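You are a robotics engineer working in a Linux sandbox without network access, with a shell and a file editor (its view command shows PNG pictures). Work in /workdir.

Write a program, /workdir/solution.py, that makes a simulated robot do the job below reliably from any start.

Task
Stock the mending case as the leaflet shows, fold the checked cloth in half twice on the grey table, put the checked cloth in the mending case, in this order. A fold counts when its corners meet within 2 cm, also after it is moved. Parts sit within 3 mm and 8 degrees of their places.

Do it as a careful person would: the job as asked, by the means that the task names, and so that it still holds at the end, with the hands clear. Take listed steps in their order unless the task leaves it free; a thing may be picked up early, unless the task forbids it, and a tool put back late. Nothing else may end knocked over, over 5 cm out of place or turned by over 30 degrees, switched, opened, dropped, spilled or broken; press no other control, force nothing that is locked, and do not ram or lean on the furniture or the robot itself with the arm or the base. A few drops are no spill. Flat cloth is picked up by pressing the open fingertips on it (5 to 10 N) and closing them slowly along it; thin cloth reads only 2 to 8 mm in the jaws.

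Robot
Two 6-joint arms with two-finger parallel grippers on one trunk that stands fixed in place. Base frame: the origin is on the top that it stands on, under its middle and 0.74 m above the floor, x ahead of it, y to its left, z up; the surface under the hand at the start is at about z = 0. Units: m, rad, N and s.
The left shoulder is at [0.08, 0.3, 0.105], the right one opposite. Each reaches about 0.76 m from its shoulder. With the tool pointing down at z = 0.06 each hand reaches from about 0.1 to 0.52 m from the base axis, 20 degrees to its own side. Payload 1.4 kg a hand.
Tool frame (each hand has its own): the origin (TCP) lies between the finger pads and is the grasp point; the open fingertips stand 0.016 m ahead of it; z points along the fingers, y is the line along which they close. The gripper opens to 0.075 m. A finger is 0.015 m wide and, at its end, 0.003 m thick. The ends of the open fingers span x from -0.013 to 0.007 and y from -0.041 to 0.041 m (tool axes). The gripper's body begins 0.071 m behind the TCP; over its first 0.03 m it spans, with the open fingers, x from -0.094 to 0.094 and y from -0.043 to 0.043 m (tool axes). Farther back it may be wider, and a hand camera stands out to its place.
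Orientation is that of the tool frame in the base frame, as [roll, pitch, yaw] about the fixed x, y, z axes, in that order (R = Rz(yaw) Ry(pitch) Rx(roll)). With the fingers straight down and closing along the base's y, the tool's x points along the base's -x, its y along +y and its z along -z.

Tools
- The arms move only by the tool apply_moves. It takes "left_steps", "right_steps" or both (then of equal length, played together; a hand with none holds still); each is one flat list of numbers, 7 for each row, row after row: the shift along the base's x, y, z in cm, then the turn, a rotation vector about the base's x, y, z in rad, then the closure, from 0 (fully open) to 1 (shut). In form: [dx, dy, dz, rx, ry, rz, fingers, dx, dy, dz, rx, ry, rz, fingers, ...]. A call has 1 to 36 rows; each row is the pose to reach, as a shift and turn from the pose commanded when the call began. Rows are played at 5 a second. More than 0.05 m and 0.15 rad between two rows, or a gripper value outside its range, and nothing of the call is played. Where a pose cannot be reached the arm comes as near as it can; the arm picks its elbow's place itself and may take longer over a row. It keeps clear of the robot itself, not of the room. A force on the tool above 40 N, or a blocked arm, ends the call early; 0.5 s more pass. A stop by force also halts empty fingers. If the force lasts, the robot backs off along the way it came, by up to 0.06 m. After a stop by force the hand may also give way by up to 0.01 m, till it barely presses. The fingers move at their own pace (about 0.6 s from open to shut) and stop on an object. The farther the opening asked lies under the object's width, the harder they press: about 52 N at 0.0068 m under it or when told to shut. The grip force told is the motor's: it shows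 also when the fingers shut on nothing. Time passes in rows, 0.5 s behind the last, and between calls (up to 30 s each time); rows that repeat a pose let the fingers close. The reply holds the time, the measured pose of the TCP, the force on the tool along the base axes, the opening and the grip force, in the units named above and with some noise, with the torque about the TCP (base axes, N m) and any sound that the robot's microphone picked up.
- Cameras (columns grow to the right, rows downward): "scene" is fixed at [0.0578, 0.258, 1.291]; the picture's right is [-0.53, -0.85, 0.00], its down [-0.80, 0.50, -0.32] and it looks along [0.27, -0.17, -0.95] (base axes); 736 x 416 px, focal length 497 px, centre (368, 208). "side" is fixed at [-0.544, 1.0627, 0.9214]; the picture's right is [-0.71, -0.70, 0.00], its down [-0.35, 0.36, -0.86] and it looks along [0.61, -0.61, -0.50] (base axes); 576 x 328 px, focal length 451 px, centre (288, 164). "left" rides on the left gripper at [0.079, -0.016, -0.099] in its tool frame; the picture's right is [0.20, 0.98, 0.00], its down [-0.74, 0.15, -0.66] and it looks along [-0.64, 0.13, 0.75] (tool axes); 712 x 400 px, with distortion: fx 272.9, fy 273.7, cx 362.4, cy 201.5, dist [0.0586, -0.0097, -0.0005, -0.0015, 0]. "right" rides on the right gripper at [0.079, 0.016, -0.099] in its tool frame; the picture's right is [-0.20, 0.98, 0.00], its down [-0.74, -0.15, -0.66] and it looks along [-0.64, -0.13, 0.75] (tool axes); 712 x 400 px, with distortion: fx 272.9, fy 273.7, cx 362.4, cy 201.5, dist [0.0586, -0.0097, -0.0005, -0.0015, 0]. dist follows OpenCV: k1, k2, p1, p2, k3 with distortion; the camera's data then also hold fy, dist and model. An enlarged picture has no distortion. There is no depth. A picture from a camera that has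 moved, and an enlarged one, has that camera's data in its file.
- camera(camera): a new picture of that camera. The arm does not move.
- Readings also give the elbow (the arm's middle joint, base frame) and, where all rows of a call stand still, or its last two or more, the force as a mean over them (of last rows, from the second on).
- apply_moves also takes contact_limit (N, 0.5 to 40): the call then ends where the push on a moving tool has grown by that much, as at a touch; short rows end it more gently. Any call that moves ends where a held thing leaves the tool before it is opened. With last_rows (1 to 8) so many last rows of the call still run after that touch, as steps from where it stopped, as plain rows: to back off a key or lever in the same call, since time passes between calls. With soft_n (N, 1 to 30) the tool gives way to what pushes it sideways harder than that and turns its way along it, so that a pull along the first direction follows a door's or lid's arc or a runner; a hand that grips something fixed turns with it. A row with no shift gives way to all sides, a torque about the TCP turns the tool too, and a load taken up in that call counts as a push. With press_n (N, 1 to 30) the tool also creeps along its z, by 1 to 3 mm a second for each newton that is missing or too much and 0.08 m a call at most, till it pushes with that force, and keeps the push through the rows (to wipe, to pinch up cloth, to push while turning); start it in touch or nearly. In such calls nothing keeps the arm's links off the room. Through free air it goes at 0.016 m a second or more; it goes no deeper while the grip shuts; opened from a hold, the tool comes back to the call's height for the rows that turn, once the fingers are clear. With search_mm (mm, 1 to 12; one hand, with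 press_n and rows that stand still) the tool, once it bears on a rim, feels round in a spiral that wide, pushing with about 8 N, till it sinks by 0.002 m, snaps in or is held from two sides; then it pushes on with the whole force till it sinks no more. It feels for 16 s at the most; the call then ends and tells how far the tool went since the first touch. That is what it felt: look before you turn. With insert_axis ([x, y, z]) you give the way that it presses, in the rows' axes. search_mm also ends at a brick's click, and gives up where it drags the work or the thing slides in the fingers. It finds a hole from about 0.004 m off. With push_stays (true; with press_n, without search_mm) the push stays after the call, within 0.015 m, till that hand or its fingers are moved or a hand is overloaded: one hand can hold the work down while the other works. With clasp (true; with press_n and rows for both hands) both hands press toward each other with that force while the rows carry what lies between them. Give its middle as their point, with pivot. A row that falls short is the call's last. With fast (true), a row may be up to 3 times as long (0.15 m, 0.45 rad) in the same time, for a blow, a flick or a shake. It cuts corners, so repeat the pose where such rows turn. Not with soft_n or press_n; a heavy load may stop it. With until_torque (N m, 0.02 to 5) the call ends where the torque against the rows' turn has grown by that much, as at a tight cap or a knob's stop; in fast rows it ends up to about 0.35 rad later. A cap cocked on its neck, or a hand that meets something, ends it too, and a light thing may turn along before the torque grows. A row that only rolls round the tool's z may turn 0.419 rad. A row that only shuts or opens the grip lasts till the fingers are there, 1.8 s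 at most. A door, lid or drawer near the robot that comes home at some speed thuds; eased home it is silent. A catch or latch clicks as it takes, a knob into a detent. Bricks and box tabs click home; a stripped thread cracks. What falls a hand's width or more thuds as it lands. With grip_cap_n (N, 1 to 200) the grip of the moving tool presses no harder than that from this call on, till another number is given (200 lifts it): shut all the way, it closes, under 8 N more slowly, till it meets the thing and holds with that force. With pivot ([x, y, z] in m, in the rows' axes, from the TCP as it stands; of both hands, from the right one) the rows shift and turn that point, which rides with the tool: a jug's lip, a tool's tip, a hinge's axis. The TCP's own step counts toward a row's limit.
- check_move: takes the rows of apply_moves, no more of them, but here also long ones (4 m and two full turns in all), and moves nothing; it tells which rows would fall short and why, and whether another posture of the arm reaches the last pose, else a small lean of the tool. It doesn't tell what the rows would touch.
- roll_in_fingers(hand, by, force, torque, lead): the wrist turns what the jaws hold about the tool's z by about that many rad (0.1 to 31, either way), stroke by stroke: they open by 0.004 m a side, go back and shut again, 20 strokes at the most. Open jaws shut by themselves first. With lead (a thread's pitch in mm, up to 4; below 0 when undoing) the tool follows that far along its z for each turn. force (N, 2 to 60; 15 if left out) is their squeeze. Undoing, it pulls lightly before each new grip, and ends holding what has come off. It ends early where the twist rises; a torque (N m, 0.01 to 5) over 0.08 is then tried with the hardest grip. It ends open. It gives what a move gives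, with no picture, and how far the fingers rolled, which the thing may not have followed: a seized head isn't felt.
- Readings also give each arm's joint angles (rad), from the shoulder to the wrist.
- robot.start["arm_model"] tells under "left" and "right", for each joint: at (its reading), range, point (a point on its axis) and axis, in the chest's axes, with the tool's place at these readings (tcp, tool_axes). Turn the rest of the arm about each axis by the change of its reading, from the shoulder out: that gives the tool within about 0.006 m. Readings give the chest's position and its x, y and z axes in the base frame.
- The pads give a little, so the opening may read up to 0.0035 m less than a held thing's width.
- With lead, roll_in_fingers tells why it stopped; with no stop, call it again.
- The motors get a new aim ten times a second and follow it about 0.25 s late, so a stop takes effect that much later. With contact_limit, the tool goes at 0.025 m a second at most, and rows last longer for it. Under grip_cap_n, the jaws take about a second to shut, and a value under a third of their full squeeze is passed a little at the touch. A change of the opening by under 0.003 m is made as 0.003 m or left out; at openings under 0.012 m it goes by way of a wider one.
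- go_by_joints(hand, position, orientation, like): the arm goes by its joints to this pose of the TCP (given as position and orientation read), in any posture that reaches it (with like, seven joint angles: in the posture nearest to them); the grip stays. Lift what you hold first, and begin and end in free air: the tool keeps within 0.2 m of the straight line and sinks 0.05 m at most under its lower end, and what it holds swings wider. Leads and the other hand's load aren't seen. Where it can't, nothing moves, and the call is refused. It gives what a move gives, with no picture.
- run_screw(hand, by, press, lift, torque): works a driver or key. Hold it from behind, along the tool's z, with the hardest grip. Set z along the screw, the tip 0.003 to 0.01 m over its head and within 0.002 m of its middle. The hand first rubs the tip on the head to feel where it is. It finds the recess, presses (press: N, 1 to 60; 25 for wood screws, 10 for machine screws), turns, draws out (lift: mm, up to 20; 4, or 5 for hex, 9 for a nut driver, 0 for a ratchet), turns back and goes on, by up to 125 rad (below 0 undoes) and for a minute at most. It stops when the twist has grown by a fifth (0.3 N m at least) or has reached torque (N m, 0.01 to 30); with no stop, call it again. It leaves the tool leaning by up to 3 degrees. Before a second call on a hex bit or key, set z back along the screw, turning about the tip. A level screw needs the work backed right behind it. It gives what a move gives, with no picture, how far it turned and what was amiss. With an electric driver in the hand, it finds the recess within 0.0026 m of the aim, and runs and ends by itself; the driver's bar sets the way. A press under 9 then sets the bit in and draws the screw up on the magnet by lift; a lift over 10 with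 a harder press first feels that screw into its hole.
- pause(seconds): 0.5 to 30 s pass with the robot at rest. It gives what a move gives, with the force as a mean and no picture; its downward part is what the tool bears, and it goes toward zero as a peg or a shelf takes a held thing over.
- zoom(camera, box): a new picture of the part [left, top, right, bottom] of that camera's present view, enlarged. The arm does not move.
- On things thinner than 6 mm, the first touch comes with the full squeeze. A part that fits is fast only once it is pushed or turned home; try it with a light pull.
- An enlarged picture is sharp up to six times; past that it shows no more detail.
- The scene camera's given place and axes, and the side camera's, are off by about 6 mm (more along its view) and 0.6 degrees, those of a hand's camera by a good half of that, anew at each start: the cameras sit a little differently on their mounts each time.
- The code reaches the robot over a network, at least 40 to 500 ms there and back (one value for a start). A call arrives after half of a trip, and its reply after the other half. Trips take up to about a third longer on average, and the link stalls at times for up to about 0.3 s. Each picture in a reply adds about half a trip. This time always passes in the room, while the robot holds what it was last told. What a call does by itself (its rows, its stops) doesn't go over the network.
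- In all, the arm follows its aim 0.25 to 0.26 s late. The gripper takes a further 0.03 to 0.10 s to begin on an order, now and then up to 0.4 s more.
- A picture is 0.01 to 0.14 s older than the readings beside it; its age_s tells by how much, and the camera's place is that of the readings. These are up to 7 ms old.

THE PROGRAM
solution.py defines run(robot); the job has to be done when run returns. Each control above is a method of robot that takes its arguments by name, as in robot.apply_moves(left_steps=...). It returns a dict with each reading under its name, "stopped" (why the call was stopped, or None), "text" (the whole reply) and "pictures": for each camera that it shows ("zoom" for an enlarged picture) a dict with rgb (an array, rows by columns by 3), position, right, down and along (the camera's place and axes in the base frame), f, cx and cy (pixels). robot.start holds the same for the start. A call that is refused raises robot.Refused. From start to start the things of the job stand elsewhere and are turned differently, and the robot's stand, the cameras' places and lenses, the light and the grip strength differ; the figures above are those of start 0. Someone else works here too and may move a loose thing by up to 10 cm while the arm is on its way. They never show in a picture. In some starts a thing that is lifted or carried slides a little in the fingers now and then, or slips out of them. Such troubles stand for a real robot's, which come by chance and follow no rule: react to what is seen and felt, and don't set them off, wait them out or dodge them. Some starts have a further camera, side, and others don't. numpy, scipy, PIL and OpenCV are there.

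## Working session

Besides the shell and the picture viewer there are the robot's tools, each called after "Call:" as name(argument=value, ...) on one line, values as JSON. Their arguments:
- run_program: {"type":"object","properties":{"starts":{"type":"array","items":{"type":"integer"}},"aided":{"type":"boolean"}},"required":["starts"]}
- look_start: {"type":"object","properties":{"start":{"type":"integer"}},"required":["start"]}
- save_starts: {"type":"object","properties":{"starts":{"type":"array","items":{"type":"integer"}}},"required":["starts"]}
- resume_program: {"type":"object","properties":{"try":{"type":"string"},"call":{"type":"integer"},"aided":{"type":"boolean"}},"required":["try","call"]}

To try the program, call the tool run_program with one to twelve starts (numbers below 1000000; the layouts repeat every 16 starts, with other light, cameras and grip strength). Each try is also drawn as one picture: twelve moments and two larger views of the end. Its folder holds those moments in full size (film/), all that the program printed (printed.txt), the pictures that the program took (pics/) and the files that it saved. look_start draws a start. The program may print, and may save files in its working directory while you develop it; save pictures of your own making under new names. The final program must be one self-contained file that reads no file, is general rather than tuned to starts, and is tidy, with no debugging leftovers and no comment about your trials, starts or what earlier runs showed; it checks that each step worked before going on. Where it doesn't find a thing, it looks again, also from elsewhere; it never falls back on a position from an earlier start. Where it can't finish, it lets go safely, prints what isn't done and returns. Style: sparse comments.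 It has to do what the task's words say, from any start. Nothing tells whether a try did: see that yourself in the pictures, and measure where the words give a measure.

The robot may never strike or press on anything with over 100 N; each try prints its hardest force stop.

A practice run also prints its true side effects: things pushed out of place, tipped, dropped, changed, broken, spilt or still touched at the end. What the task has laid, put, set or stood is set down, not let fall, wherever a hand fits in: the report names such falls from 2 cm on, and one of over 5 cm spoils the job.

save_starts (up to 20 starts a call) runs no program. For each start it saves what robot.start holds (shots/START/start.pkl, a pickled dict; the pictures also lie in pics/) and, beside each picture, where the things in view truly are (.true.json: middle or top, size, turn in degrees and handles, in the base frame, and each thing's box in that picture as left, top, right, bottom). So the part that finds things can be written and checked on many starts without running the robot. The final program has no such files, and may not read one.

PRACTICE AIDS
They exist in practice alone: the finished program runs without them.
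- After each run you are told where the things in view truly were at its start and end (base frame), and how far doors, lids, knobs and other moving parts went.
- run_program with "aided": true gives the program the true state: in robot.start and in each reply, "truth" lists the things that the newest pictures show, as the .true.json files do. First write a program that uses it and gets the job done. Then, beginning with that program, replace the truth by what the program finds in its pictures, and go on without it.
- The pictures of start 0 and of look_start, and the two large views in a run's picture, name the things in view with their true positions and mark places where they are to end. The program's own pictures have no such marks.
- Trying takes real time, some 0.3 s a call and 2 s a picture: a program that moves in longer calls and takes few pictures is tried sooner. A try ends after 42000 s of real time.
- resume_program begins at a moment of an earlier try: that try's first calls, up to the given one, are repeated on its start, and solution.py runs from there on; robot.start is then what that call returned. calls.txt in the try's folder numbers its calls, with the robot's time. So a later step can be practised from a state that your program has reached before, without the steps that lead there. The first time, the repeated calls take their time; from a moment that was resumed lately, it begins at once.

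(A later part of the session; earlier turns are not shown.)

```bash
cd /workdir && sed -n '/    def slide(self/,/    def stow/p' src/7_cloth.py; grep -h "did not catch the folded" runs/1[67]*/log.txt | wc -l;  grep -l "did not catch the folded" runs/1[67]*/log.txt; grep -l "STATE slid" runs/1[67]*/log.txt | wc -l
```

```text
    def slide(self, goal, turn):
        """Slide the cloth along an arc under the fingertips."""
        rig = self.rig
        for motions, ways in self.plan_slides(goal, turn):
            with suppress(Trouble):
                for arm in rig.arms:
                    if arm not in ways:
                        arm.stand_aside(apply(motions[::4], self.sheet.points(.05)).reshape(-1, 3))
                for arm, way in ways.items():
                    arm.set_opening(0)
                    arm.travel(arm.raised(way[0], .05))
                if rig.allows({arm: [*way, arm.raised(way[-1], .06)] for arm, way in ways.items()}):
                    break
        else:
            raise Trouble('there is no room to slide the cloth')
        rig.carry({arm: [shifted(way[0], .01 * Z)] for arm, way in ways.items()})
        rig.play({arm: ([arm.pressing(tool, min(2 * row, 3)) for row, tool in enumerate(way)], None)
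                  for arm, way in ways.items()})
        rig.carry({arm: [shifted(way[-1], .05 * Z)] for arm, way in ways.items()})
        self.sheet.frame = motions[-4] @ self.sheet.frame
        dev('slide', goal, turn, *[arm.side for arm in ways], *[tip(w[[0, -1]])[:, :2].round(2).ravel() for w in ways.values()], 'expect', self.sheet)  #D
        self.survey()

    def arrange(self, goal, yaw, play=.016):
        for attempt in range(7):
            turn = rotvec(pose(goal, rot(yaw * Z)) @ inverse(self.sheet.frame))[2]
            if max(.13 * abs(turn), norm(place(self.sheet.frame) - goal)) < play + .003 * attempt:
                return
            self.slide(goal, turn)
        raise Trouble('the cloth does not slide')

    def fold(self, kind):
        if kind is FirstFold:
            self.sheet = self.sheet.facing(X)
            self.arrange(self.beside + [.3, .16, 0], 0)
        else:
            self.arrange(self.beside + [.285, .125, 0], -PI / 2)
        fold = kind(self.rig, self.sheet)
        if not fold.within_reach():
            raise Trouble('the cloth is out of reach')
        dev('splays', *fold.splays.values()); save_state(self, self.rig, f'ready{kind.LAYERS}')  #D
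        self.sheet = fold.make(self.beside)
        self.survey()

    def fold_twice(self):
        folds = self.survey().folds()
        while folds != 2:
            if folds is None:
                raise Trouble('the cloth does not lie flat and square')
            self.fold((FirstFold, SecondFold)[folds])
            if self.sheet.folds() != folds + 1:
                raise Trouble('a fold did not come out right')
            save_state(self, self.rig, f'fold{folds + 1}')  #D
            folds += 1

    def pinch_peak(self, arm, depth):
        """Take hold of the corner where both folds meet. Returns its frame, with x along the diagonal."""
        peak = min(self.sheet.corners(), key=lambda corner: norm(place(corner) - self.peak)) @ pose(0 * Z, rot(PI / 4 * Z))
        peak[:3, 3], opening = self.room.grounded(place(peak)), depth + .008
        leans = np.arange(0, .9, .02)
        tools = astride(peak, leans, depth, .025, opening)
        lean = leans[(arm.reaches(tools, .08) + np.minimum(arm.clearance(tools, opening), .015)).argmax()]
        arm.set_opening(opening)
        arm.travel(*arm.leaning([astride(peak, lean, depth, .05, opening)]))
        arm.settle(astride(peak, lean, depth, .025, opening))
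        arm.look()  #D
        arm.follow([arm.pressing(astride(peak, lean, depth, height, opening), share * PEAK_FORCE)
                    for height, share in ((.014, 0), (.008, 0), (.004, .3), (.004, .7), (.004, 1), (.004, 1))])
        squeeze(self.rig, {arm: lambda gap: arm.pressing(
            astride(peak, lean, depth + min(opening - gap, .01), .004, gap), PEAK_FORCE)}, opening, 0, 25)
        arm.look(); dev_cloth('shut')  #D
        with suppress(Stopped):
            self.rig.carry({arm: [shifted(arm.tool, height * Z) for height in (0, .035)]})
        dev('GAP', arm.gap * 1000); arm.look(); dev_cloth('lifted')  #D
        if arm.gap < .7 * LAYER:
            raise Trouble('the fingers did not catch the folded cloth')
        return peak

    def watch_case(self):
        follow_case(self.rig, [self.sheet.points(.02) + WALL_TOP * Z])

    def tow(self, peak, stop):
        """Tow the cloth by its peak to the stop, unless that lies behind. Returns the peak's new frame."""
        if unit(flat(stop - place(peak))) @ peak[:3, 0] > .5 or norm(stop - place(peak)) < .005:
            return peak
        way = []
        for spot in np.linspace(flat(place(peak)) + stop * Z, stop, int(norm(stop - place(peak)) / .011) + 2)[1:]:
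            peak = pose(spot, rot(heading(apply(peak, .15 * X) - spot) * Z))
            way.append(peak @ at_tip([.04, 0, .043], hand_down(-PI / 2)))
        try:
            self.rig.carry({self.rig.right: way})
        finally:
            self.peak = tip(self.rig.right.tool)
        self.sheet.frame = peak @ pose(CLOTH / 8 ** .5 * X, rot(-PI / 4 * Z))
        return peak

    def draw_in(self, depth):
        """Tow the cloth over the side wall of the case, and swing it round so that it ends square to the tray."""
        rig, arm = self.rig, self.rig.right
        rig.left.stand_aside(grid(np.linspace(.1, .55, 8), np.linspace(-.4, .2, 12), [0]))
        peak = self.pinch_peak(arm, depth)
        for stop in TOW_PATH + TOW_PATH[-1:]:
            self.watch_case()
            peak = self.tow(peak, apply(self.tray, stop))
        laid = shifted(arm.goal, self.tray[:3, :3] @ [.002, .012, -.03])
        rig.carry({arm: [laid if arm.clearance([laid], .03)[0] > 0 else shifted(laid, .018 * Z)]})
        arm.look(); dev_cloth('laid'); dev('GAP', arm.gap * 1000, 'room', arm.clearance([laid], .03))  #D
        arm.follow([shifted(arm.goal, gap / 4 * Z) for gap in (.012, .02, .03)], [.012, .02, .03])
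        arm.withdraw()

    def overhang(self):
        self.watch_case()
        square = Sheet(inverse(self.tray) @ self.sheet.frame, [CLOTH / 2] * 2)
        dev('NOTE overhang', (abs(square.points()[:, :2]).max() - (CASE_SIDE - WALL)) * 1000)  #D
        return abs(square.points()[:, :2]).max() - (CASE_SIDE - WALL)

    def stow(self):
5
runs/175_start417/log.txt
runs/175_start430/log.txt
runs/175_start468/log.txt
47
```

```bash
cd /workdir && for s in 417 468; do ./lg 175_start$s | sed -n '/STATE fold2/,$p' | grep -v "NOTE" | cut -c1-150 | head -24; done; grep -h "GAP" runs/17[145]*/log.txt | grep -v room | awk '{print $4}' | grep -v "^\[" | tr '\n' ' '; python3 - <<'E'
from devlib import *
import re,os
a=[]
for s in (417,468,430):
    L=open(f'runs/175_start{s}/log.txt').read()
    ns=[int(x) for x in re.findall(r'^(\d+) \d+s +cloth shut',L[L.index('STATE slid'):],re.M)]
    V=[v['n'] for v in runviews(f'175_start{s}')]
    n=ns[0]; k=V.index(n); n2=ns[-1]; k2=V.index(n2)
    a.append(f'175/{s}:{V[k-1]},{n},{V[k2-1]}')
os.system('python3 vv.py '+' '.join(a))
E
```

```text
612 825s STATE fold2
625 851s slide [0.3718 -0.0194 0. ] -1.6451 left [0.35 0.14 0.42 -0.03] expect sheet [374. -16.] -1.52 [182. 172.] 0.89
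628 856s cloth sheet [368. -9.] -1.51 [178. 172.] 0.89 | @280,65 3:3,16,-3 2:6,3,-8 1:4,-3,-8 | max 19 0.039 0.27
628 856s STATE slid
639 876s cloth shut | @283,60 3:3,16,-2 2:6,4,-8 1:4,-2,-8 | max 19 0.038 0.26
640 879s move r 9 [421.5 -79.1 43.8] F [-1.3, -0.2, -0.7] gap 0.0 45.7 stopped in row 9 (right hand): the held thing left the tool; the commanded pose
640 879s GAP 0.0
641 879s cloth lifted | @284,62 3:4,15,-2 2:7,3,-8 1:5,-2,-8 | max 18 0.039 0.26
641 879s TROUBLE the fingers did not catch the folded cloth [('persist', 2487), ('stow', 2460), ('draw_in', 2434), ('pinch_peak', 2409)]
648 887s cloth sheet [370. -14.] -1.53 [178. 171.] 0.89 | @284,62 3:4,15,-2 2:7,3,-8 1:5,-2,-8 | max 18 0.039 0.26
657 902s cloth shut | @286,59 3:4,16,-2 2:7,4,-8 1:5,-1,-8 | max 18 0.038 0.26
658 904s GAP 2.3
659 904s cloth lifted | @294,53 3:3,15,-2 2:7,3,-7 1:4,-2,-8 | max 18 0.048 0.25
674 920s cloth laid | @351,-208 3:15,8,-3 2:14,-5,-5 1:11,-6,-7 | max 17 0.044 0.24
674 920s GAP 2.3 room [0.013]
680 928s cloth sheet [422. -294.] 1.52 [173. 172.] 0.87 | @351,-207 3:15,9,-2 2:14,-5,-4 1:11,-5,-6 | max 17 0.045 0.25
688 941s slide [0.3915 -0.2945 0. ] 0.0528 right [0.39 -0.29 0.36 -0.29] expect sheet [399. -294.] 1.56 [173. 172.] 0.87
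691 945s cloth sheet [402. -295.] 1.57 [173. 177.] 0.86 | @325,-212 3:15,10,-3 2:16,-4,-5 1:13,-4,-7 | max 18 0.043 0.26
692 945s END []
652 931s STATE fold2
665 959s slide [0.3745 -0.1132 0. ] -1.7683 right [0.39 0.05 0.37 -0.16] expect sheet [378. -109.] -1.51 [184. 173.] 0.91
668 963s cloth sheet [382. -105.] -1.57 [180. 171.] 0.92 | @300,-30 3:0,22,-1 2:2,17,-11 1:0,11,-11 | max 22 0.053 0.28
668 963s STATE slid
679 982s cloth shut | @300,-32 3:0,22,-1 2:2,18,-11 1:0,12,-11 | max 22 0.052 0.28
680 984s move r 8 [439.3 -168.1 43.7] F [-0.2, -0.1, -2.5] gap 0.0 0.0 stopped in row 8 (right hand): the held thing left the tool; the commanded pose
680 984s GAP 0.0
681 984s cloth lifted | @300,-32 3:0,22,-1 2:2,18,-11 1:0,12,-11 | max 22 0.051 0.28
681 984s TROUBLE the fingers did not catch the folded cloth [('persist', 2487), ('stow', 2460), ('draw_in', 2434), ('pinch_peak', 2409)]
688 994s cloth sheet [384. -106.] -1.57 [180. 171.] 0.92 | @300,-32 3:0,22,-1 2:2,18,-11 1:0,12,-11 | max 22 0.051 0.28
697 1009s cloth shut | @302,-36 3:0,22,-1 2:2,17,-11 1:0,11,-11 | max 22 0.052 0.27
698 1011s move r 8 [438.9 -170.9 42. ] F [-0.5, 0.3, -3.1] gap 0.0 26.5 stopped in row 8 (right hand): the held thing left the tool; the commanded pos
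698 1011s GAP 0.0
699 1011s cloth lifted | @302,-36 3:0,22,-1 2:2,17,-11 1:0,11,-11 | max 22 0.05 0.28
699 1011s TROUBLE the fingers did not catch the folded cloth [('persist', 2487), ('stow', 2460), ('draw_in', 2434), ('pinch_peak', 2409)]
706 1021s cloth sheet [386. -109.] -1.55 [178. 171.] 0.92 | @302,-36 3:0,22,-1 2:2,17,-11 1:0,11,-11 | max 22 0.05 0.28
715 1037s cloth shut | @302,-40 3:0,22,-1 2:2,17,-11 1:0,11,-11 | max 22 0.053 0.27
716 1040s GAP 2.7
717 1040s cloth lifted | @302,-39 3:1,22,-1 2:3,18,-11 1:0,12,-11 | max 22 0.052 0.27
732 1057s cloth laid | @338,-313 3:6,18,-2 2:6,17,-11 1:2,16,-12 | max 21 0.054 0.26
732 1057s GAP 2.7 room [0.013]
737 1065s cloth sheet [421. -394.] 1.52 [172. 170.] 0.91 | @338,-313 3:6,18,-2 2:6,17,-11 1:2,16,-12 | max 21 0.052 0.26
738 1065s END []
2.9 3.4 2.9 2.6 3.0 3.7 2.6 2.4 3.2 2.7 2.6 3.0 2.8 2.5 2.2 2.2 3.9 2.6 2.9 3.9 2.7 2.9 9.1 2.7 2.7 2.2 2.7 3.0 3.3 2.6 3.8 2.2 2.0 2.4 3.7 2.5 2.3 4.8 2.8 2.4 2.8 2.6 2.1 4.5 2.7 2.1 3.6 2.7 2.5 3.2 2.6 2.6 4.6 2.7 3.0 3.8 2.8 2.5 9.3 2.6 3.1 0.0 2.3 2.9 3.2 0.0 0.0 2.2 2.9 2.5 3.2 3.0 2.7 1.9 2.7 2.7 0.0 0.0 2.7 2.8 2.4 3.0 
```

View /workdir/v/a.png

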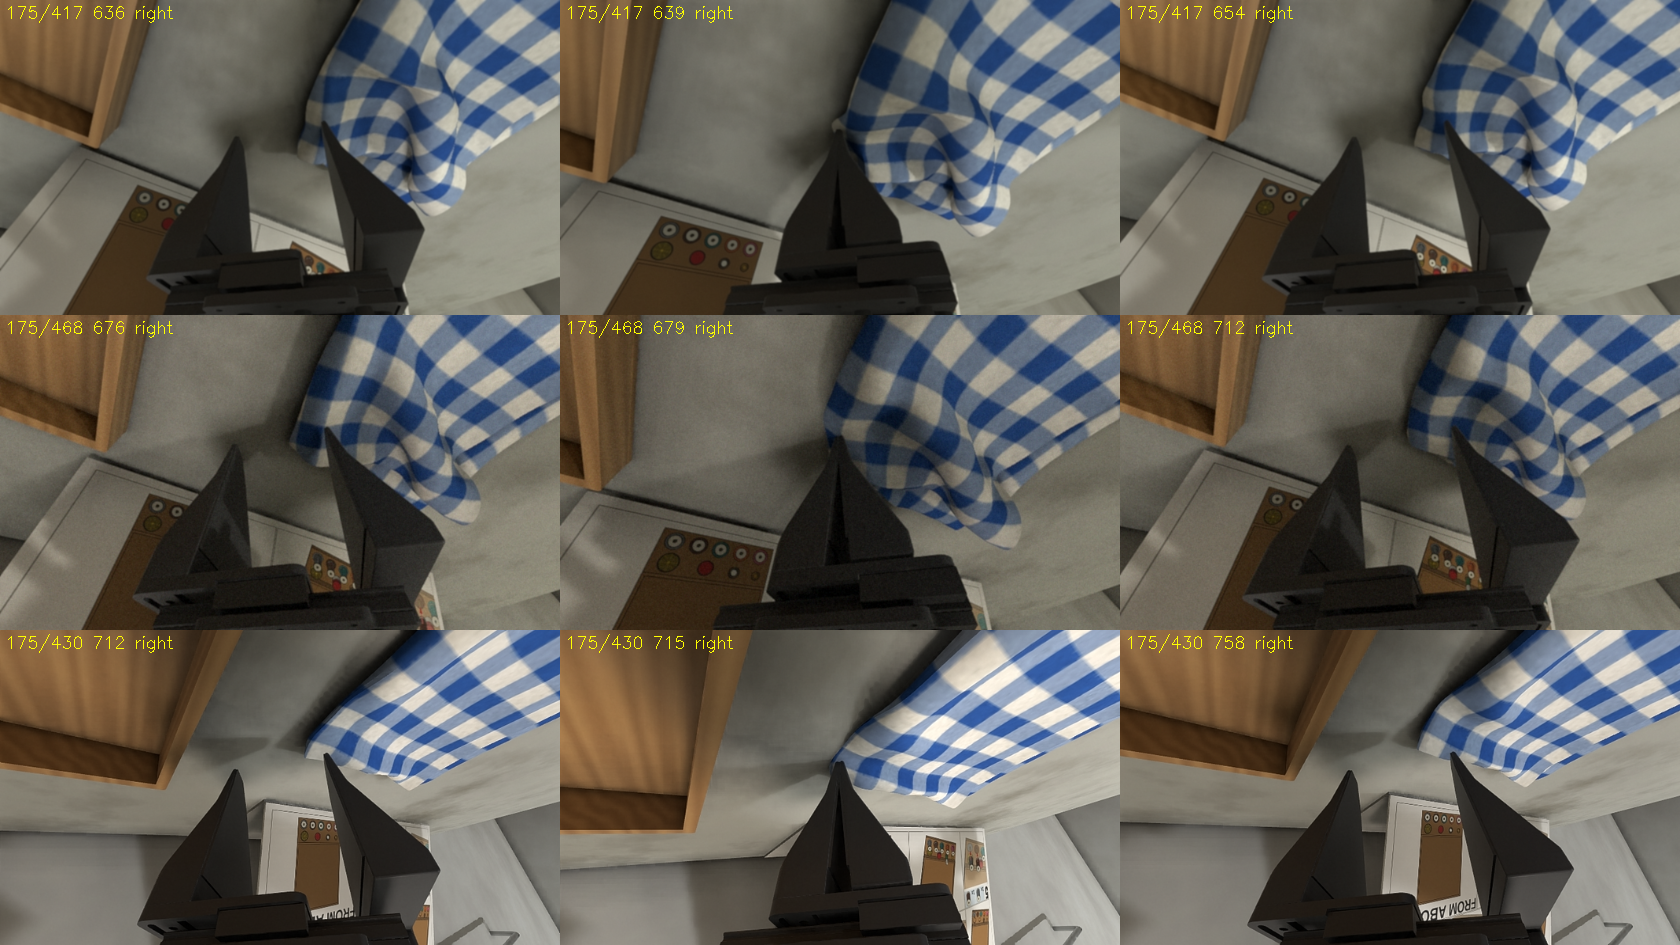

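```bash
cd /workdir && grep -n "^def astride" -A8 src/7_cloth.py; ls runs/175_start417/*.pkl; cat > t103.py <<'E'
"""t103.py GLOB: depth of the inner finger on the peak"""
from devlib import *
import re
for d in sorted(glob.glob('runs/'+sys.argv[1])):
    L=open(d+'/log.txt').read()
    if 'STATE slid' not in L: continue
    L=L[L.index('STATE slid'):]
    ns=[int(x) for x in re.findall(r'^(\d+) \d+s +cloth shut',L,re.M)]; gaps=re.findall(r'GAP ([\d.]+)\n',L); mx=re.findall(r'max (\d+)',L)
    V=runviews(d[5:]); N=[v['n'] for v in V]
    st=state(glob.glob(d+'/*slid*.pkl')[0][5:]); st=st[0] if isinstance(st,tuple) else st; arm=st.rig.right
    out=[]
    for j,(n,g) in enumerate(zip(ns,gaps)):
        v=load(V[N.index(n)-1]); tool=v.frame@inverse(arm.mount)
        ax=unit(flat(tool[:3,1])); ax*=np.sign(ax[1]); op=.053+.004*j
        o=flat(tip(tool))+ax*op/2
        xs,ys=np.arange(-.06,.03,.001),span(.03,.001)
        e=cloth_evidence([v],o+grid(xs,ys)@[ax,np.cross(Z,ax)]+.003*Z).reshape(len(xs),-1)>0
        k=(e.sum(1)>3).argmax(); out.append('depth %.0f side %.0f gap %s'%(-xs[k]*1000,ys[e[k:k+6].any(0)].mean()*1000,g))
    print(d[5:],*out,'max',mx[0],mx[-1])
E
python3 t103.py "17[145]*"
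```

```text
383:def astride(corner, lean, inward, height, gap):
384-    """The pose over a corner with the inner fingertip at this place and the outer one a little lower."""
385-    turn = rot(-.003 / max(gap + .003, .024) * Y)
386-    return corner @ at_tip([inward, 0, height] - gap / 2 * turn @ X, turn @ hand_down(-PI / 2, lean))
387-
388-
389-class Folder:
390-    """Folds the cloth and lays it in the case."""
391-
runs/175_start417/state_brow.pkl
runs/175_start417/state_fold1.pkl
runs/175_start417/state_fold2.pkl
runs/175_start417/state_grey.pkl
runs/175_start417/state_need.pkl
runs/175_start417/state_oran.pkl
runs/175_start417/state_pin.pkl
runs/175_start417/state_pink.pkl
runs/175_start417/state_ready1.pkl
runs/175_start417/state_ready2.pkl
runs/175_start417/state_slid.pkl
runs/175_start417/state_stocked.pkl
runs/175_start417/state_tape.pkl
runs/175_start417/state_teal.pkl
runs/175_start417/state_thim.pkl
runs/175_start417/views.pkl
171_start0 depth 27 side -12 gap 2.9 max 15 15
171_start125 depth 34 side -9 gap 3.7 max 14 15
171_start13 depth 23 side -6 gap 3.2 max 14 12
171_start157 depth 22 side -10 gap 3.0 max 12 15
171_start2 depth 35 side -19 gap 3.9 max 23 27
171_start29 depth 37 side -17 gap 3.9 max 11 15
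171_start45 depth 32 side -4 gap 9.1 max 20 20
171_start6 depth 21 side -16 gap 2.2 max 25 23
171_start61 depth 36 side -4 gap 3.3 max 14 15
171_start77 depth 28 side -16 gap 2.2 max 22 22
171_start9 depth 38 side -11 gap 3.7 max 15 14
171_start93 depth 32 side -8 gap 4.8 max 16 17
174_start15 depth 27 side -17 gap 2.8 max 13 14
174_start324 depth 35 side -7 gap 4.5 max 15 17
174_start420 depth 38 side -13 gap 3.6 max 20 18
175_start326 depth 32 side -16 gap 3.2 max 15 12
175_start408 depth 39 side -16 gap 4.6 max 15 16
175_start409 depth 41 side -11 gap 3.8 max 16 16
175_start411 depth 31 side -12 gap 9.3 max 12 14
175_start417 depth 15 side -15 gap 0.0 depth 14 side -9 gap 2.3 max 19 18
175_start430 depth 10 side -8 gap 0.0 depth 12 side -5 gap 0.0 depth 17 side -1 gap 2.2 max 20 22
175_start451 depth 20 side -7 gap 3.2 max 12 19
175_start462 depth 14 side -4 gap 1.9 max 19 18
175_start468 depth 20 side -14 gap 0.0 depth 22 side -7 gap 0.0 depth 25 side -6 gap 2.7 max 22 21
175_start486 depth 32 side -15 gap 3.0 max 14 15
```

```bash
cd /workdir && cat > t104.py <<'E'
from devlib import *
import devlib; devlib.VERB=0
for run in ('175_start430','175_start468'):
  for tag in ('fold1','fold2','slid','tray'):
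    st=state(f'{run}/state_{tag.replace("tray","slid")}.pkl'); st=st[0] if isinstance(st,tuple) else st
    if tag=='tray': st.sheet.frame=st.tray
    pts=st.sheet.points(.015); c=pts.mean(0); out=[]
    for arm in st.rig.arms:
        o=arm.other; o.read_pose=forward(ROOTS[o.side],np.array([1.2 if o.side=='left' else -1.2,*RESTS[1],0,0]))
        tools=arm.viewpoints(c,(.22,.42),3000,.025); tools=tools[tools[:,2,3]>.1]
        if not len(tools): out.append('none'); continue
        cov=arm.sees(tools,pts).mean(1); el=np.degrees(np.arcsin(unit(place(tools@arm.mount)-c)[:,2]))
        out.append(arm.side+' n%d '%len(tools)+' '.join('%d:%.2f'%(e,cov[el>e].max(initial=0)) for e in (0,50,60,70))+' best el %.0f'%el[cov.argmax()])
    print(run,tag,c[:2].round(2),*out,sep=' | ')
E
python3 t104.py; sed -n '/    def see_corners/,/^    def [a-r]/p' src/7_cloth.py | head -40
```

```text
175_start430 | fold1 | [0.36 0.2 ] | left n981 0:1.00 50:0.97 60:0.86 70:0.74 best el 32 | right n254 0:1.00 50:0.78 60:0.56 70:0.00 best el 19
175_start430 | fold2 | [0.35 0.19] | left n948 0:1.00 50:0.92 60:0.81 70:0.77 best el 32 | right n309 0:1.00 50:0.94 60:0.72 70:0.00 best el 30
175_start430 | slid | [0.43 0.12] | left n825 0:1.00 50:0.93 60:0.79 70:0.73 best el 22 | right n333 0:1.00 50:0.90 60:0.72 70:0.00 best el 30
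175_start430 | tray | [ 0.45 -0.15] | left n229 0:1.00 50:0.78 60:0.61 70:0.00 best el 21 | right n824 0:1.00 50:0.94 60:0.78 70:0.71 best el 32
175_start468 | fold1 | [0.36 0.06] | left n952 0:1.00 50:0.95 60:0.85 70:0.72 best el 44 | right n574 0:1.00 50:0.99 60:0.74 70:0.57 best el 24
175_start468 | fold2 | [0.35 0.05] | left n952 0:1.00 50:0.96 60:0.83 70:0.76 best el 30 | right n611 0:1.00 50:0.90 60:0.79 70:0.74 best el 31
175_start468 | slid | [ 0.38 -0.1 ] | left n502 0:1.00 50:0.94 60:0.74 70:0.63 best el 24 | right n781 0:1.00 50:0.92 60:0.77 70:0.74 best el 31
175_start468 | tray | [ 0.4  -0.39] | left n11 0:1.00 50:0.00 60:0.00 70:0.00 best el 25 | right n767 0:1.00 50:0.92 60:0.78 70:0.70 best el 37
    def see_corners(self, arms, toward, reach=.03):
        overview = self.rig.look(np.vstack([corner + grid([-.1, .1], [-.1, .1], [0]) for corner in self.corners.values()]))
        for arm in arms:
            corner = find_corner([arm.look(), overview], self.corners[arm], toward * self.onward, self.inward(arm), reach)
            dev_corner(arm, corner)  #D
            if corner is None:
                raise Trouble('a corner of the cloth is not where it should be')
            self.corners[arm] = corner

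    def spacing(self):
        return norm(self.corners[self.rig.left] - self.corners[self.rig.right])

    def square_up(self, middle):
        spacing, self.onward = self.spacing() + self.STRETCH, -X
        self.corners = {arm: middle - spacing / 2 * self.inward(arm) for arm in self.arms}

    def within_reach(self):
        """Splay the hands as far as they need to reach their corners; returns whether that is enough."""
        for arm in self.arms:
            while not arm.reaches(np.array([self.tool(arm, -.016, height) for height in (-.01, .02)]), .08).all():
                self.splays[arm] += .04
                if self.splays[arm] > .82:
                    return False
        return True

    def take_up(self):
        arms = self.arms
        for arm in arms:
            arm.set_opening(.04)
            arm.travel(*arm.leaning([shifted(self.tool(arm, .05, .05), -.07 * (self.LAYERS - 1) * self.inward(arm))]))
        for attempt in range(4):
            self.pinch(arms, attempt)
            dev('GAP', *[arm.gap * 1000 for arm in self.arms])  #D
            arms = self.missed()
            if not arms:
                return
        raise Trouble('the fingers did not catch the cloth')

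    def missed(self):
    def see_corners(self, arms, toward, reach=.03):
```

```bash
cd /workdir && grep -n "def dev_corner" -A8 src/dev_hooks.py; grep -n "find_corner\|see_corners" src/7_cloth.py; ./lg 175_start430 "corner|STATE (re|fo)" | cut -c1-150;  ./lg 175_start462 "corner|STATE (re|fo)" | cut -c1-150
```

```text
66:def dev_corner(arm, corner):
67-    C = true_corners(arm.rig)
68-    if corner is None: dev('corner', arm.side, None)
69-    elif C is not None:
70-        e = (C - corner) * 1000; dev('corner', arm.side[0], traceback.extract_stack()[-3].name, *[f'{i}:{x[0]:.0f},{x[1]:.0f},{x[2]:.0f}' for i, x in enumerate(e) if norm(x) < 45])
71-def dev_held(arms):
72-    C = true_corners(arms[0].rig)
73-    if C is not None: dev('held', *[f'{a.side[0]}{i}:{x[0]:.0f},{x[1]:.0f},{x[2]:.0f}' for a in arms for i, x in enumerate(apply(inverse(a.tool), C) * 1000) if norm(x) < 70], 'gaps', *[a.gap * 1000 for a in arms])
74-def dev_now(rig, tag):
80:def find_corner(views, guess, along, across, reach=.03):
141:    def see_corners(self, arms, toward, reach=.03):
144:            corner = find_corner([arm.look(), overview], self.corners[arm], toward * self.onward, self.inward(arm), reach)
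198:        self.see_corners(arms, 1)
243:        self.see_corners(self.arms, 1, .05)
291:    def see_corners(self, arms, toward, reach=.03):
293:        super().see_corners(arms, toward, reach)
317:        self.see_corners([right], -1, reach)
372:        self.see_corners([right], -1)
467 719s STATE ready1
478 738s corner l pinch 3:2,-5,1
479 738s corner r pinch 2:-1,4,1
498 778s corner l aim_at_other_end 0:2,-4,1
499 778s corner r aim_at_other_end 1:-1,3,1
503 782s corner l aim_at_other_end 0:1,-4,1
504 782s corner r aim_at_other_end 1:-1,3,1
533 835s STATE fold1
585 935s STATE ready2
596 954s corner l see_corners
597 954s corner r see_corners 0:3,3,1 3:-9,11,4
617 987s corner r see_corners 1:6,5,1 2:1,10,2
622 997s corner r see_corners 1:3,6,1 2:-2,11,2
627 1005s corner r see_corners 1:4,4,1 2:-2,9,2
632 1014s corner r see_corners 1:4,4,1 2:-1,8,2 3:19,21,34
659 1045s corner r see_corners 0:14,17,11 1:7,4,1 2:2,6,2 3:10,13,10
677 1077s STATE fold2
808 1305s END ['the corners of the folded cloth may not meet within 2 cm']
489 731s STATE ready1
500 749s corner l pinch 3:0,-4,1
501 749s corner r pinch 2:-1,3,1
520 787s corner l aim_at_other_end 0:-0,-4,1
521 787s corner r aim_at_other_end 1:0,3,2
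525 791s corner l aim_at_other_end 0:0,-4,1
526 791s corner r aim_at_other_end 1:0,3,2
553 837s STATE fold1
632 976s STATE ready2
643 993s corner l see_corners
644 993s corner r see_corners 0:3,1,1 3:-12,-0,2
664 1025s corner r see_corners 1:4,8,1 2:-5,17,3
669 1034s corner r see_corners 1:8,5,1 2:-0,15,3
675 1044s corner r see_corners 1:8,3,1 2:0,13,3
680 1052s corner r see_corners 1:8,4,1 2:-0,13,2
685 1060s corner r see_corners 0:29,14,27 1:7,3,1 2:-1,12,1 3:22,8,33
712 1089s corner r see_corners 0:-2,7,17 1:13,3,1 2:5,10,2 3:4,7,12
732 1125s STATE fold2
```

```bash
cd /workdir && sed -n '/    def missed/,/^def astride/p' src/7_cloth.py | grep -v "#D$"
```

```text
    def missed(self):
        return [arm for arm in self.arms if arm.gap < 1.2 * LAYER]

    def pinch(self, arms, attempt):
        """Gather the edge between one fingertip on the cloth and one that sweeps in from beside it."""
        depths = dict(zip(self.arms, np.add(self.DEPTHS, .002 * attempt)))
        opening = max(depths.values()) + .008

        def tool(arm, height, gap):
            if self.LAYERS == 1:
                return self.tool(arm, depths[arm] - opening, height, -.03, gap)
            return self.tool(arm, depths[arm], height, -.0022 / max(gap, .025), -gap)

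        def pressed(arm, gap):
            return arm.pressing(shifted(tool(arm, 0, gap), self.LEAD * self.onward), PINCH_FORCE, self.PUSH * self.onward)

        for arm in arms:
            arm.set_opening(opening)
        self.rig.carry({arm: [tool(arm, .04, opening)] for arm in arms})
        self.see_corners(arms, 1)
        self.within_reach()
        for arm in arms:
            arm.settle(tool(arm, .002 + .005 * self.LAYERS, opening))
        self.rig.play({arm: ([arm.pressing(tool(arm, 0, opening), PINCH_FORCE * share) for share in (0, .3, .6, 1, 1)], None)
                       for arm in arms})
        self.rig.play({arm: ([pressed(arm, opening)], None) for arm in arms})
        squeeze(self.rig, {arm: partial(pressed, arm) for arm in arms}, opening)
        self.rig.carry({arm: [shifted(arm.tool, height * Z) for height in (0, .012)] for arm in arms}, .006)

    def settle(self, *stop):
        for arm in self.arms:
            arm.settle(self.tool(arm, *stop), .008)

    def pin_and_open(self, onward, toward, opening, arms):
        """Hold the cloth down with one finger while the other one opens, a little higher, onward or back."""
        openings = np.r_[0, 0, np.linspace(0, opening, 7)]
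        forces = np.minimum(2 * np.arange(9), PIN_FORCE)
        self.rig.play({arm: ([arm.pressing(self.tool(arm, onward + min(toward, 0) * gap, 0, -.07 * toward, gap), force)
                              for gap, force in zip(openings, forces)], openings) for arm in arms})
        self.rig.carry({arm: [shifted(arm.tool, height * Z) for height in (.006, .05)] for arm in arms}, .008)

    def stroke(self, onward, toward, length):
        self.go(*[(onward - .012, .05, -.08 * toward)] * 3, opening=0)
        self.go((onward - .012, .014, -.08 * toward), (onward, .008, -.08 * toward), step=.008)
        self.pin_and_open(onward, toward, length, self.arms)

    def leave(self):
        self.rig.carry({arm: [shifted(arm.goal, .02 * Z), shifted(arm.goal, .05 * Z - .06 * self.inward(arm))] for arm in self.arms})


class FirstFold(Fold):
    """The cloth is lifted and laid down turned over, so that the crease left by the pinch ends up lying flat."""
    LAYERS, INSETS, DEPTHS, SPLAYS, STRETCH = 1, (.021, .021), (.032, .032), (.15, .15), .011
    LEAD, PUSH = 0, 0
    SHORT, SKEW, ALONG = .016, .019, .009

    def aim_at_other_end(self):
        """Take the corners of the lying end as the goal, as far as the spacing of the held ones allows."""
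        (left, right), spacing = self.arms, self.spacing()
        self.see_corners(self.arms, 1, .05)
        self.corners[right] = self.corners[right] + self.SKEW * self.onward
        across = unit(self.corners[right] - self.corners[left])
        middle = (self.corners[left] + self.corners[right]) / 2 + self.ALONG * across
        self.onward = np.cross(across, Z)
        self.corners = {left: middle - spacing / 2 * across, right: middle + spacing / 2 * across}
        self.within_reach()

    def make(self, beside):
        self.take_up()
        self.go((.02, .08, .1), (.02, .16, .4))
        self.square_up(beside + [.47, .19, 0])
        self.go((.01, .27, .8), (.01, .34, 1.1), (.01, .34, 1.1))
        self.splays = dict(zip(self.arms, self.SPLAYS))
        self.go((.035, .31, 1), (.075, .28, .8), (.2, .16, .3))
        self.corners = {arm: corner + .045 * self.onward for arm, corner in self.corners.items()}
        self.go((.115, .12, .1), (.06, .06))
        short = self.SHORT
        self.aim_at_other_end()
        arc = [(short + back, height) for back, height in ((.028, .06), (.011, .032), (.009, .03))]
        self.go(arc[0], arc[1], arc[1])
        self.aim_at_other_end()
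        self.go(arc[2], (short + .002, .012))
        self.settle(short, .007)
        gaps = np.array([.008, .02, .035, .05, .05])
        self.rig.play({arm: ([self.tool(arm, short - .85 * gap, .008, 0, gap) for gap in gaps], gaps) for arm in self.arms})
        self.go((short - .044, .04, 0, .05), step=.008)
        self.go(*[(short - .007, .04)] * 2, opening=0)
        self.settle(short - .007, .022)
        self.rig.play({arm: ([arm.pressing(self.tool(arm, short - .014 + height / 3, height), force) for height, force in
                              ((.016, 0), (.012, 1), (.008, 2), (.004, 3), (.002, 4), (.002, 4), (.002, 0), (.01, 0))], None) for arm in self.arms})
        self.leave()
        return Sheet(pose(np.mean([*self.corners.values()], 0) - CLOTH / 4 * X), [CLOTH / 2, CLOTH])


class SecondFold(Fold):
    """The far end is turned over onto the near one. The right hand has the corners, the left one the first fold."""
    LAYERS, INSETS, DEPTHS, SPLAYS, STRETCH = 2, (.028, .032), (.03, .0285), (.6, .55), .005
    LEAD, PUSH = .005, 2
    TILT, LANDING = .35, -.021

    def see_corners(self, arms, toward, reach=.03):
        """The raised first fold looks nearer than it is, so its corner is put at the known width."""
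        super().see_corners(arms, toward, reach)
        left, right = self.arms
        if left in arms:
            width = (self.corners[left] - self.corners[right]) @ self.inward(right)
            self.corners[left] = self.corners[left] + (CLOTH / 2 - width) * self.inward(right)

    def missed(self):
        """The right hand has also missed where the lower layer stays behind on the table."""
        right = self.rig.right
        self.go(*[(.042, .022)] * 2)
        behind = tip(right.tool) + grid(span(.006, .002) - .026, span(.03, .002)) @ [self.onward, self.inward(right)]
        covered = (cloth_evidence([right.look()], self.rig.room.grounded(behind)) > 0).mean()
        empty = super().missed()
        arms = [arm for arm in self.arms if arm in empty or arm is right and covered > .12]
        if arms:
            self.go((.026, .014), (.026, .006))
            self.pin_and_open(.03, -1, .042, arms)
        return arms

    def track_lying_end(self, reach=.03):
        """Follow the lying end, which the pull drags along and turns a little."""
        (left, right), before = self.arms, dict(self.corners)
        self.see_corners([right], -1, reach)
        turn = rot((before[right] - self.corners[right])[1] / CLOTH * Z)
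        self.onward = turn @ self.onward
        self.corners[left] = self.corners[right] + turn @ (before[left] - before[right])

    def pull_to_end(self):
        """Pull level, so that the new fold rolls on. An upper half that tows the lower one is lifted off it."""
        right, onward = self.rig.right, -.055
        for _ in range(6):
            self.settle(onward, .021, self.TILT)
            before = self.corners[right]
            with suppress(Trouble):
                self.track_lying_end()
            towed = (self.corners[right] - before) @ self.onward
            onward -= towed
            if onward > self.LANDING - .004:
                break
            onward = min(onward + .02, self.LANDING)
            if towed > .009:
                self.go((-.058, .075, self.TILT), (-.048, .055, self.TILT), (min(onward, -.036), .033, self.TILT))

    def make(self, beside):
        self.take_up()
        self.go((.05, .08))
        self.square_up(beside + [.28, .16, 0])
        self.splays = dict(zip(self.arms, (.68, .44)))
        self.go((-.14, .17, .3), (-.18, .17, .5))
        self.go((-.14, .11, .4))
        self.go((-.085, .05, self.TILT))
        self.track_lying_end(.05)
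        self.insets = dict(zip(self.arms, np.add(self.INSETS, [-.003, .003])))
        self.go((-.069, .03, self.TILT))
        self.pull_to_end()
        self.settle(self.LANDING, .01, self.TILT)
        self.stroke_open(self.LANDING)
        self.leave()
        return Sheet(pose(self.corners[self.rig.right] + CLOTH / 4 * (X + Y)), [CLOTH / 2, CLOTH / 2])

    def stroke_open(self, onward):
        """Let go of the pinched ridge, which now lies folded back, and stroke it flat."""
        gaps = np.array([.008, .014, .02, .02])
        self.rig.play({arm: ([self.tool(arm, onward + gap / 2, .01, self.TILT, -gap) for gap in gaps], gaps) for arm in self.arms})
        self.go((onward + .022, .02, self.TILT, -.02), (onward + .035, .05, .2, -.02), step=.006)
        left, right = self.arms
        self.insets = {left: .022, right: .042}
        self.stroke(onward - .02, 1, .066)
        self.leave()
        self.see_corners([right], -1)
        right.stand_aside(self.corners[right] + grid(span(.12, .04), span(.12, .04), [0]))
        self.arms, self.corners[left], self.insets[left], self.splays[left] = [left], self.corners[right], 0, .1
        self.onward = rot(PI / 4 * Z) @ self.onward
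        left.travel(self.tool(left, -.07, .05))
        self.stroke(-.058, 1, .072)


TOW_PATH = [(.11, -.015, 0), (0, 0, 0), (-.055, .018, 0), (-.102, -.008, 0), (-.106, -.055, 0), (-.086, -.095, 0)]


def astride(corner, lean, inward, height, gap):
```

```bash
cd /workdir && cat > e.py <<'E'
from ed import *
f='5_robot.py'
sub(f,"RESTS = ((-.5, .15","""MAST = np.vstack([np.linspace([0, 0, .02, .05], [-.005, 0, .1, .04], 3),
                  np.linspace([-.015, 0, .13, .035], [-.16, 0, .54, .035], 14),
                  [[-.16, 0, .59, .04], [-.16, 0, .69, .04], [-.125, .025, .655, .055], [-.125, -.025, .655, .055]]])
RESTS = ((-.5, .15""")
sub(f,'''class Camera:
''','''def outlines(frame, arms):
    """Rings, in a camera's frame, that cover the mast and the arms."""
    centres, radii = map(np.concatenate, zip((MAST[:, :3], MAST[:, 3]), *(arm.bulk(arm.joints) for arm in arms)))
    return [ring(centre, radius, 10)[0] for centre, radius in zip(apply(inverse(frame), centres), radii)
            if centre[2] > 2 * radius]


class Camera:
''')
sub(f,'''    def look(self, points=None):
        fingers''','''    def look(self, points=None, arms=()):
        """A view from the hand camera with the hand, the mast and the given arms masked out."""
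        fingers''')
sub(f,"view, given = self.camera.take(self.tool @ self.mount, screens, points)",
"frame = self.tool @ self.mount\n        view, given = self.camera.take(frame, screens + outlines(frame, arms), points)")
between(f,'''        """A view from the scene camera with''','''        keep(view, self.scene)''','''        """A view from the scene camera with the robot and the covers masked out."""
        frame = self.scene.frame
        screens = outlines(frame, self.arms) + [apply(inverse(frame), cover) for cover in covers]
        view, _ = self.scene.take(frame, screens, points)
''')
f='7_cloth.py'
between(f,"def cloth_evidence(","class Sheet:",'''def cloth_evidence(views, points, doubt=.2, favour=1):
    """Above zero where the views show blue at the points, below zero where they show none. Near views count more."""
    points, evidence = points + 2 * LAYER * Z, np.zeros(points.shape[:-1])
    for view in views:
        pixels, weight = view.project(points), view.eye[2] / ((points - view.eye) ** 2).sum(-1)
        evidence += weight ** favour * (lookup(view.blueness, pixels) - doubt) * view.shows(pixels)
    return evidence


''')
sub(f,"blue = (cloth_evidence(views, points) > 0)","blue = (cloth_evidence(views, points, favour=3) > 0)")
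between(f,"    def survey(self):","    def slides(self",'''    def survey(self):
        """See all of the cloth, with a hand camera too where the scene camera's sight is blocked or too slanting."""
        rig = self.rig
        unseen = area = self.sheet.points(.04) if self.sheet else self.room.free_spots(.05)
        direction, views = self.sheet.frame[:3, 0] if self.sheet else X, []
        for attempt in range(6):
            if attempt < 2:
                rig.stand_aside(area)
                views = [rig.look(area + .3 * (area - area.mean(0)))]
            else:
                views += self.look_closer(unseen)
            self.sheet = find_sheet(views, self.room, direction)
            unseen = area = self.sheet.points(.015) if self.sheet else self.room.free_spots(.05)
            if self.sheet:
                slanting = attempt < 3 and self.sheet.folds() != 0 and unit(views[0].eye - area.mean(0))[2] < .85
                unseen = area[cloth_evidence(views[1:] if slanting else views, area) == 0]
                if len(unseen) <= .02 * attempt * len(area):
                    dev_cloth(self.sheet)  #D
                    return self.sheet
        raise Trouble('the cloth was not found')

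    def look_closer(self, points):
        middle = points.mean(0)
        for arm in sorted(self.rig.arms, key=lambda arm: norm(middle - place(arm.root))):
            tools = np.concatenate([arm.viewpoints(point, (.24, .42), 150, .025)
                                    for point in self.rig.random.choice(points, 16)])
            tools = tools[tools[:, 2, 3] > .12]
            steepness = np.minimum(unit(place(tools @ arm.mount) - middle)[:, 2], .92)
            costs = .01 * arm.effort(tools) - arm.sees(tools, points).mean(1) - steepness
            with suppress(Trouble):
                arm.go_to_any(tools[np.argsort(costs)])
                return [arm.look(arms=[arm.other])]
        return []

''')
between(f,"    def pinch_peak(","        arm.look()  #D\n        arm.follow([arm.pressing(astride",'''    def pinch_peak(self, arm):
        """Take hold of the corner where both folds meet. Returns its frame, with x along the diagonal."""
        peak = min(self.sheet.corners(), key=lambda corner: norm(place(corner) - self.peak)) @ pose(0 * Z, rot(PI / 4 * Z))
        peak[:3, 3], opening = self.room.grounded(place(peak)), .053 + .004 * self.failures
        leans = np.arange(0, .9, .02)
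        tools = astride(peak, leans, .045, .025, opening)
        lean = leans[(arm.reaches(tools, .08) + np.minimum(arm.clearance(tools, opening), .015)).argmax()]
        arm.set_opening(opening)
        arm.travel(*arm.leaning([astride(peak, lean, .045, .05, opening)]))
        spots = grid(np.arange(-.02, .06, .001), span(.03, .001), [.003])
        covered = spots[cloth_evidence([arm.look()], apply(peak, spots)) > 0, 0]
        if len(covered) < 100 or covered[12] < -.015:
            raise Trouble('the folded cloth is not where it was seen')
        self.depth = depth = covered[12] + opening - .021
        dev('NOTE peak depth', depth * 1000)  #D
        arm.settle(astride(peak, lean, depth, .025, opening))
''')
sub(f,"self.pinch_peak(arm, depth)","self.pinch_peak(arm)")
sub(f,"def draw_in(self, depth):","def draw_in(self):")
sub(f,"self.draw_in(.045 + .004 * self.failures)","self.draw_in()")
sub(f,"at_tip([.04, 0, .043]","at_tip([self.depth - .007, 0, .043]")
f='6_stock.py'
sub(f,'''            doubtful = [part for part in self.room.parts if not part.known and likelihood(part) > 2]
''','''            wanted = 2 if self.searches < last_search - 6 else 0
            doubtful = [part for part in self.room.parts if not part.known and likelihood(part) > wanted]
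''')
E
python3 e.py; grep -n "class Folder" -A16 src/7_cloth.py; sed -n '/^class Stocker/,/def detect/p' src/6_stock.py
```

```text
389:class Folder:
390-    """Folds the cloth and lays it in the case."""
391-
392-    def __init__(self, rig):
393-        self.rig, self.room, self.failures = rig, rig.room, 0
394-        self.sheet = self.peak = None
395-        self.beside = max(self.tray[1, 3] + .15, .55 * self.tray[1, 3] + .08) * Y
396-
397-    @property
398-    def tray(self):
399-        return self.room.case @ pose(TRAY_MIDDLE, rot(PI / 2 * Z))
400-
401-    def survey(self):
402-        """See all of the cloth, with a hand camera too where the scene camera's sight is blocked or too slanting."""
403-        rig = self.rig
404-        unseen = area = self.sheet.points(.04) if self.sheet else self.room.free_spots(.05)
405-        direction, views = self.sheet.frame[:3, 0] if self.sheet else X, []
class Stocker:
    """Finds the parts and sets them into the case with the right hand."""

    def __init__(self, rig):
        self.rig, self.room, self.arm = rig, rig.room, rig.right
        self.spots = self.room.free_spots(.003)
        self.unseen = np.ones(len(self.spots))
        self.searches = self.failures = 0
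        self.fallen = None

    def known(self, name):
        return next((part for part in self.room.parts if part.known and part.name == name), None)

    def detect(self, view, spots):
```

```bash
cd /workdir && cat > e.py <<'E'
from ed import *
sub('7_cloth.py',"self.sheet = self.peak = None","self.sheet = self.peak = self.depth = None")
sub('6_stock.py','''        """Name a part from near by, or strike it off."""
''','''        """Name a part from near by, or strike it off. One that cannot be faced loses merit."""
        part.merit -= 1
''')
E
python3 e.py; cat > t105.py <<'E'
"""t105.py: find_sheet on the saved starts: must not reach beyond the true cloth"""
from devlib import *
import devlib; devlib.VERB=0
from multiprocessing import Pool
def one(i):
    rig=shot_rig(i); v=rig.look(); tab,case,leaf=layout(i); rig.room.table=pose(tab); rig.room.case=pose(case)
    s=find_sheet([v],rig.room,X)
    t=[x for x in truth(i) if 'cloth' in x['name']][0]; C=np.array([t[k] for k in t if 'corners' in k][0])
    P=np.array([C[0]+a*(C[1]-C[0])+b*(C[3]-C[0]) for a in np.linspace(0,1,20) for b in np.linspace(0,1,20)])
    m=View(v.rgb,v.focal,v.centre,v.frame,v.cast,outlines(v.frame,()))
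    return i,s,v.shows(v.project(P)).mean(),m.shows(m.project(P)).mean(),m.free.mean()
with Pool(2) as p:
    for r in p.map(one,SHOTS):
        if r[1] is None or r[1].size.max()>.35 and r[2]>.85 or r[3]<.99 or r[4]<.85 or r[0] in (322,482): print(r[0],r[1],np.round(r[2:],2))
E
python3 t105.py; python3 t96.py | tail -12
```

```text
8 sheet [336. 117.] 0.07 [351. 337.] 0.90 [0.95 1.   0.96]
25 sheet [330.  49.] 0.46 [350. 343.] 0.92 [1.   1.   0.96]
322 sheet [277. -40.] 0.30 [350. 348.] 0.92 [0.98 0.98 0.95]
402 sheet [275. -42.] 0.29 [351. 343.] 0.91 [1.   1.   0.96]
407 sheet [328. -84.] 0.03 [350. 378.] 0.84 [1.   1.   0.94]
409 sheet [318.  30.] 0.43 [352. 343.] 0.91 [1.   1.   0.96]
410 sheet [344.  95.] -0.04 [353. 344.] 0.92 [1.   1.   0.95]
424 sheet [326. 125.] 0.06 [353. 338.] 0.90 [0.97 1.   0.94]
426 sheet [334.  99.] -0.06 [351. 339.] 0.92 [1.   1.   0.96]
431 sheet [340. 190.] 0.14 [351. 336.] 0.82 [0.86 1.   0.97]
434 sheet [266. -31.] 0.29 [350. 342.] 0.91 [1.   1.   0.96]
440 sheet [327. 145.] 0.07 [352. 338.] 0.91 [0.98 1.   0.96]
441 sheet [327.  53.] 0.43 [353. 346.] 0.91 [1.   1.   0.97]
443 sheet [322. -64.] 0.02 [340. 337.] 0.93 [0.98 0.98 0.97]
450 sheet [265. -39.] 0.30 [351. 342.] 0.91 [1.   1.   0.97]
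452 sheet [282. -85.] 0.11 [351. 345.] 0.92 [1.   1.   0.96]
456 sheet [337. 132.] 0.07 [351. 337.] 0.91 [0.97 1.   0.96]
472 sheet [348. 130.] 0.08 [364. 346.] 0.92 [1.   1.   0.95]
476 sheet [345. 191.] 0.11 [358. 342.] 0.81 [0.89 1.   0.96]
479 sheet [334. 203.] 0.14 [352. 336.] 0.79 [0.86 1.   0.97]
482 sheet [284. -29.] 0.31 [346. 344.] 0.93 [0.99 0.99 0.95]
488 sheet [330. 123.] 0.06 [354. 338.] 0.91 [0.97 1.   0.96]
420 [ 0.53 -0.24  1.32] table 0.033 1.42 leaf 0.014 0.90 case seen 1.00 err 0.056 merit 0.96
446 [ 0.19 -0.44  1.6 ] table 0.022 1.83 leaf 0.033 1.02 case seen 0.74 err 0.042 merit 0.53
460 [0.05 0.11 1.33] table 0.035 1.74 leaf 0.039 1.13 case seen 1.00 err 0.059 merit 0.93
467 [0.03 0.03 1.29] table 0.038 1.42 leaf 0.022 1.18 case seen 1.00 err 0.040 merit 0.92
474 [-0.01  0.31  1.27] table 0.030 1.46 leaf 0.033 1.05 case seen 1.00 err 0.051 merit 0.85
483 [-0.01  0.15  1.26] table 0.024 1.49 leaf 0.031 1.18 case seen 1.00 err 0.035 merit 0.88
150 table err [0.0134 0.0243 0.0394] t 1.4253074789047242 hands beyond [-0.0271 -0.0271 -0.027  -0.027  -0.027 ]
-1 0.2 2 ok 2 [0.37 0.41] false []
0.2 0.5 6 ok 6 [0.38 0.43 0.45 0.48 0.48 0.52] false []
0.5 0.8 20 ok 19 [0.42 0.52 0.52 0.53 0.53 0.53 0.53 0.54 0.54 0.54 0.55 0.56] false [0.41]
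0.8 0.95 2 ok 2 [0.71 0.78] false []
0.95 1 120 ok 120 [0.5  0.59 0.63 0.66 0.69 0.69 0.71 0.72 0.72 0.73 0.75 0.75] false []
```

```bash
cd /workdir && python3 - <<'E'
from devlib import *
ims=[]
for i in (407,472):
    rig=shot_rig(i); v=rig.look(); ims.append(np.hstack([v.rgb[...,::-1]*(.6+.4*v.free[...,None]),np.dstack([v.blueness*255]*3)]).astype(np.uint8))
cv2.imwrite('v/a.png',np.vstack([cv2.resize(x,(1400,396)) for x in ims]))
E
```

```text
(no output)
```

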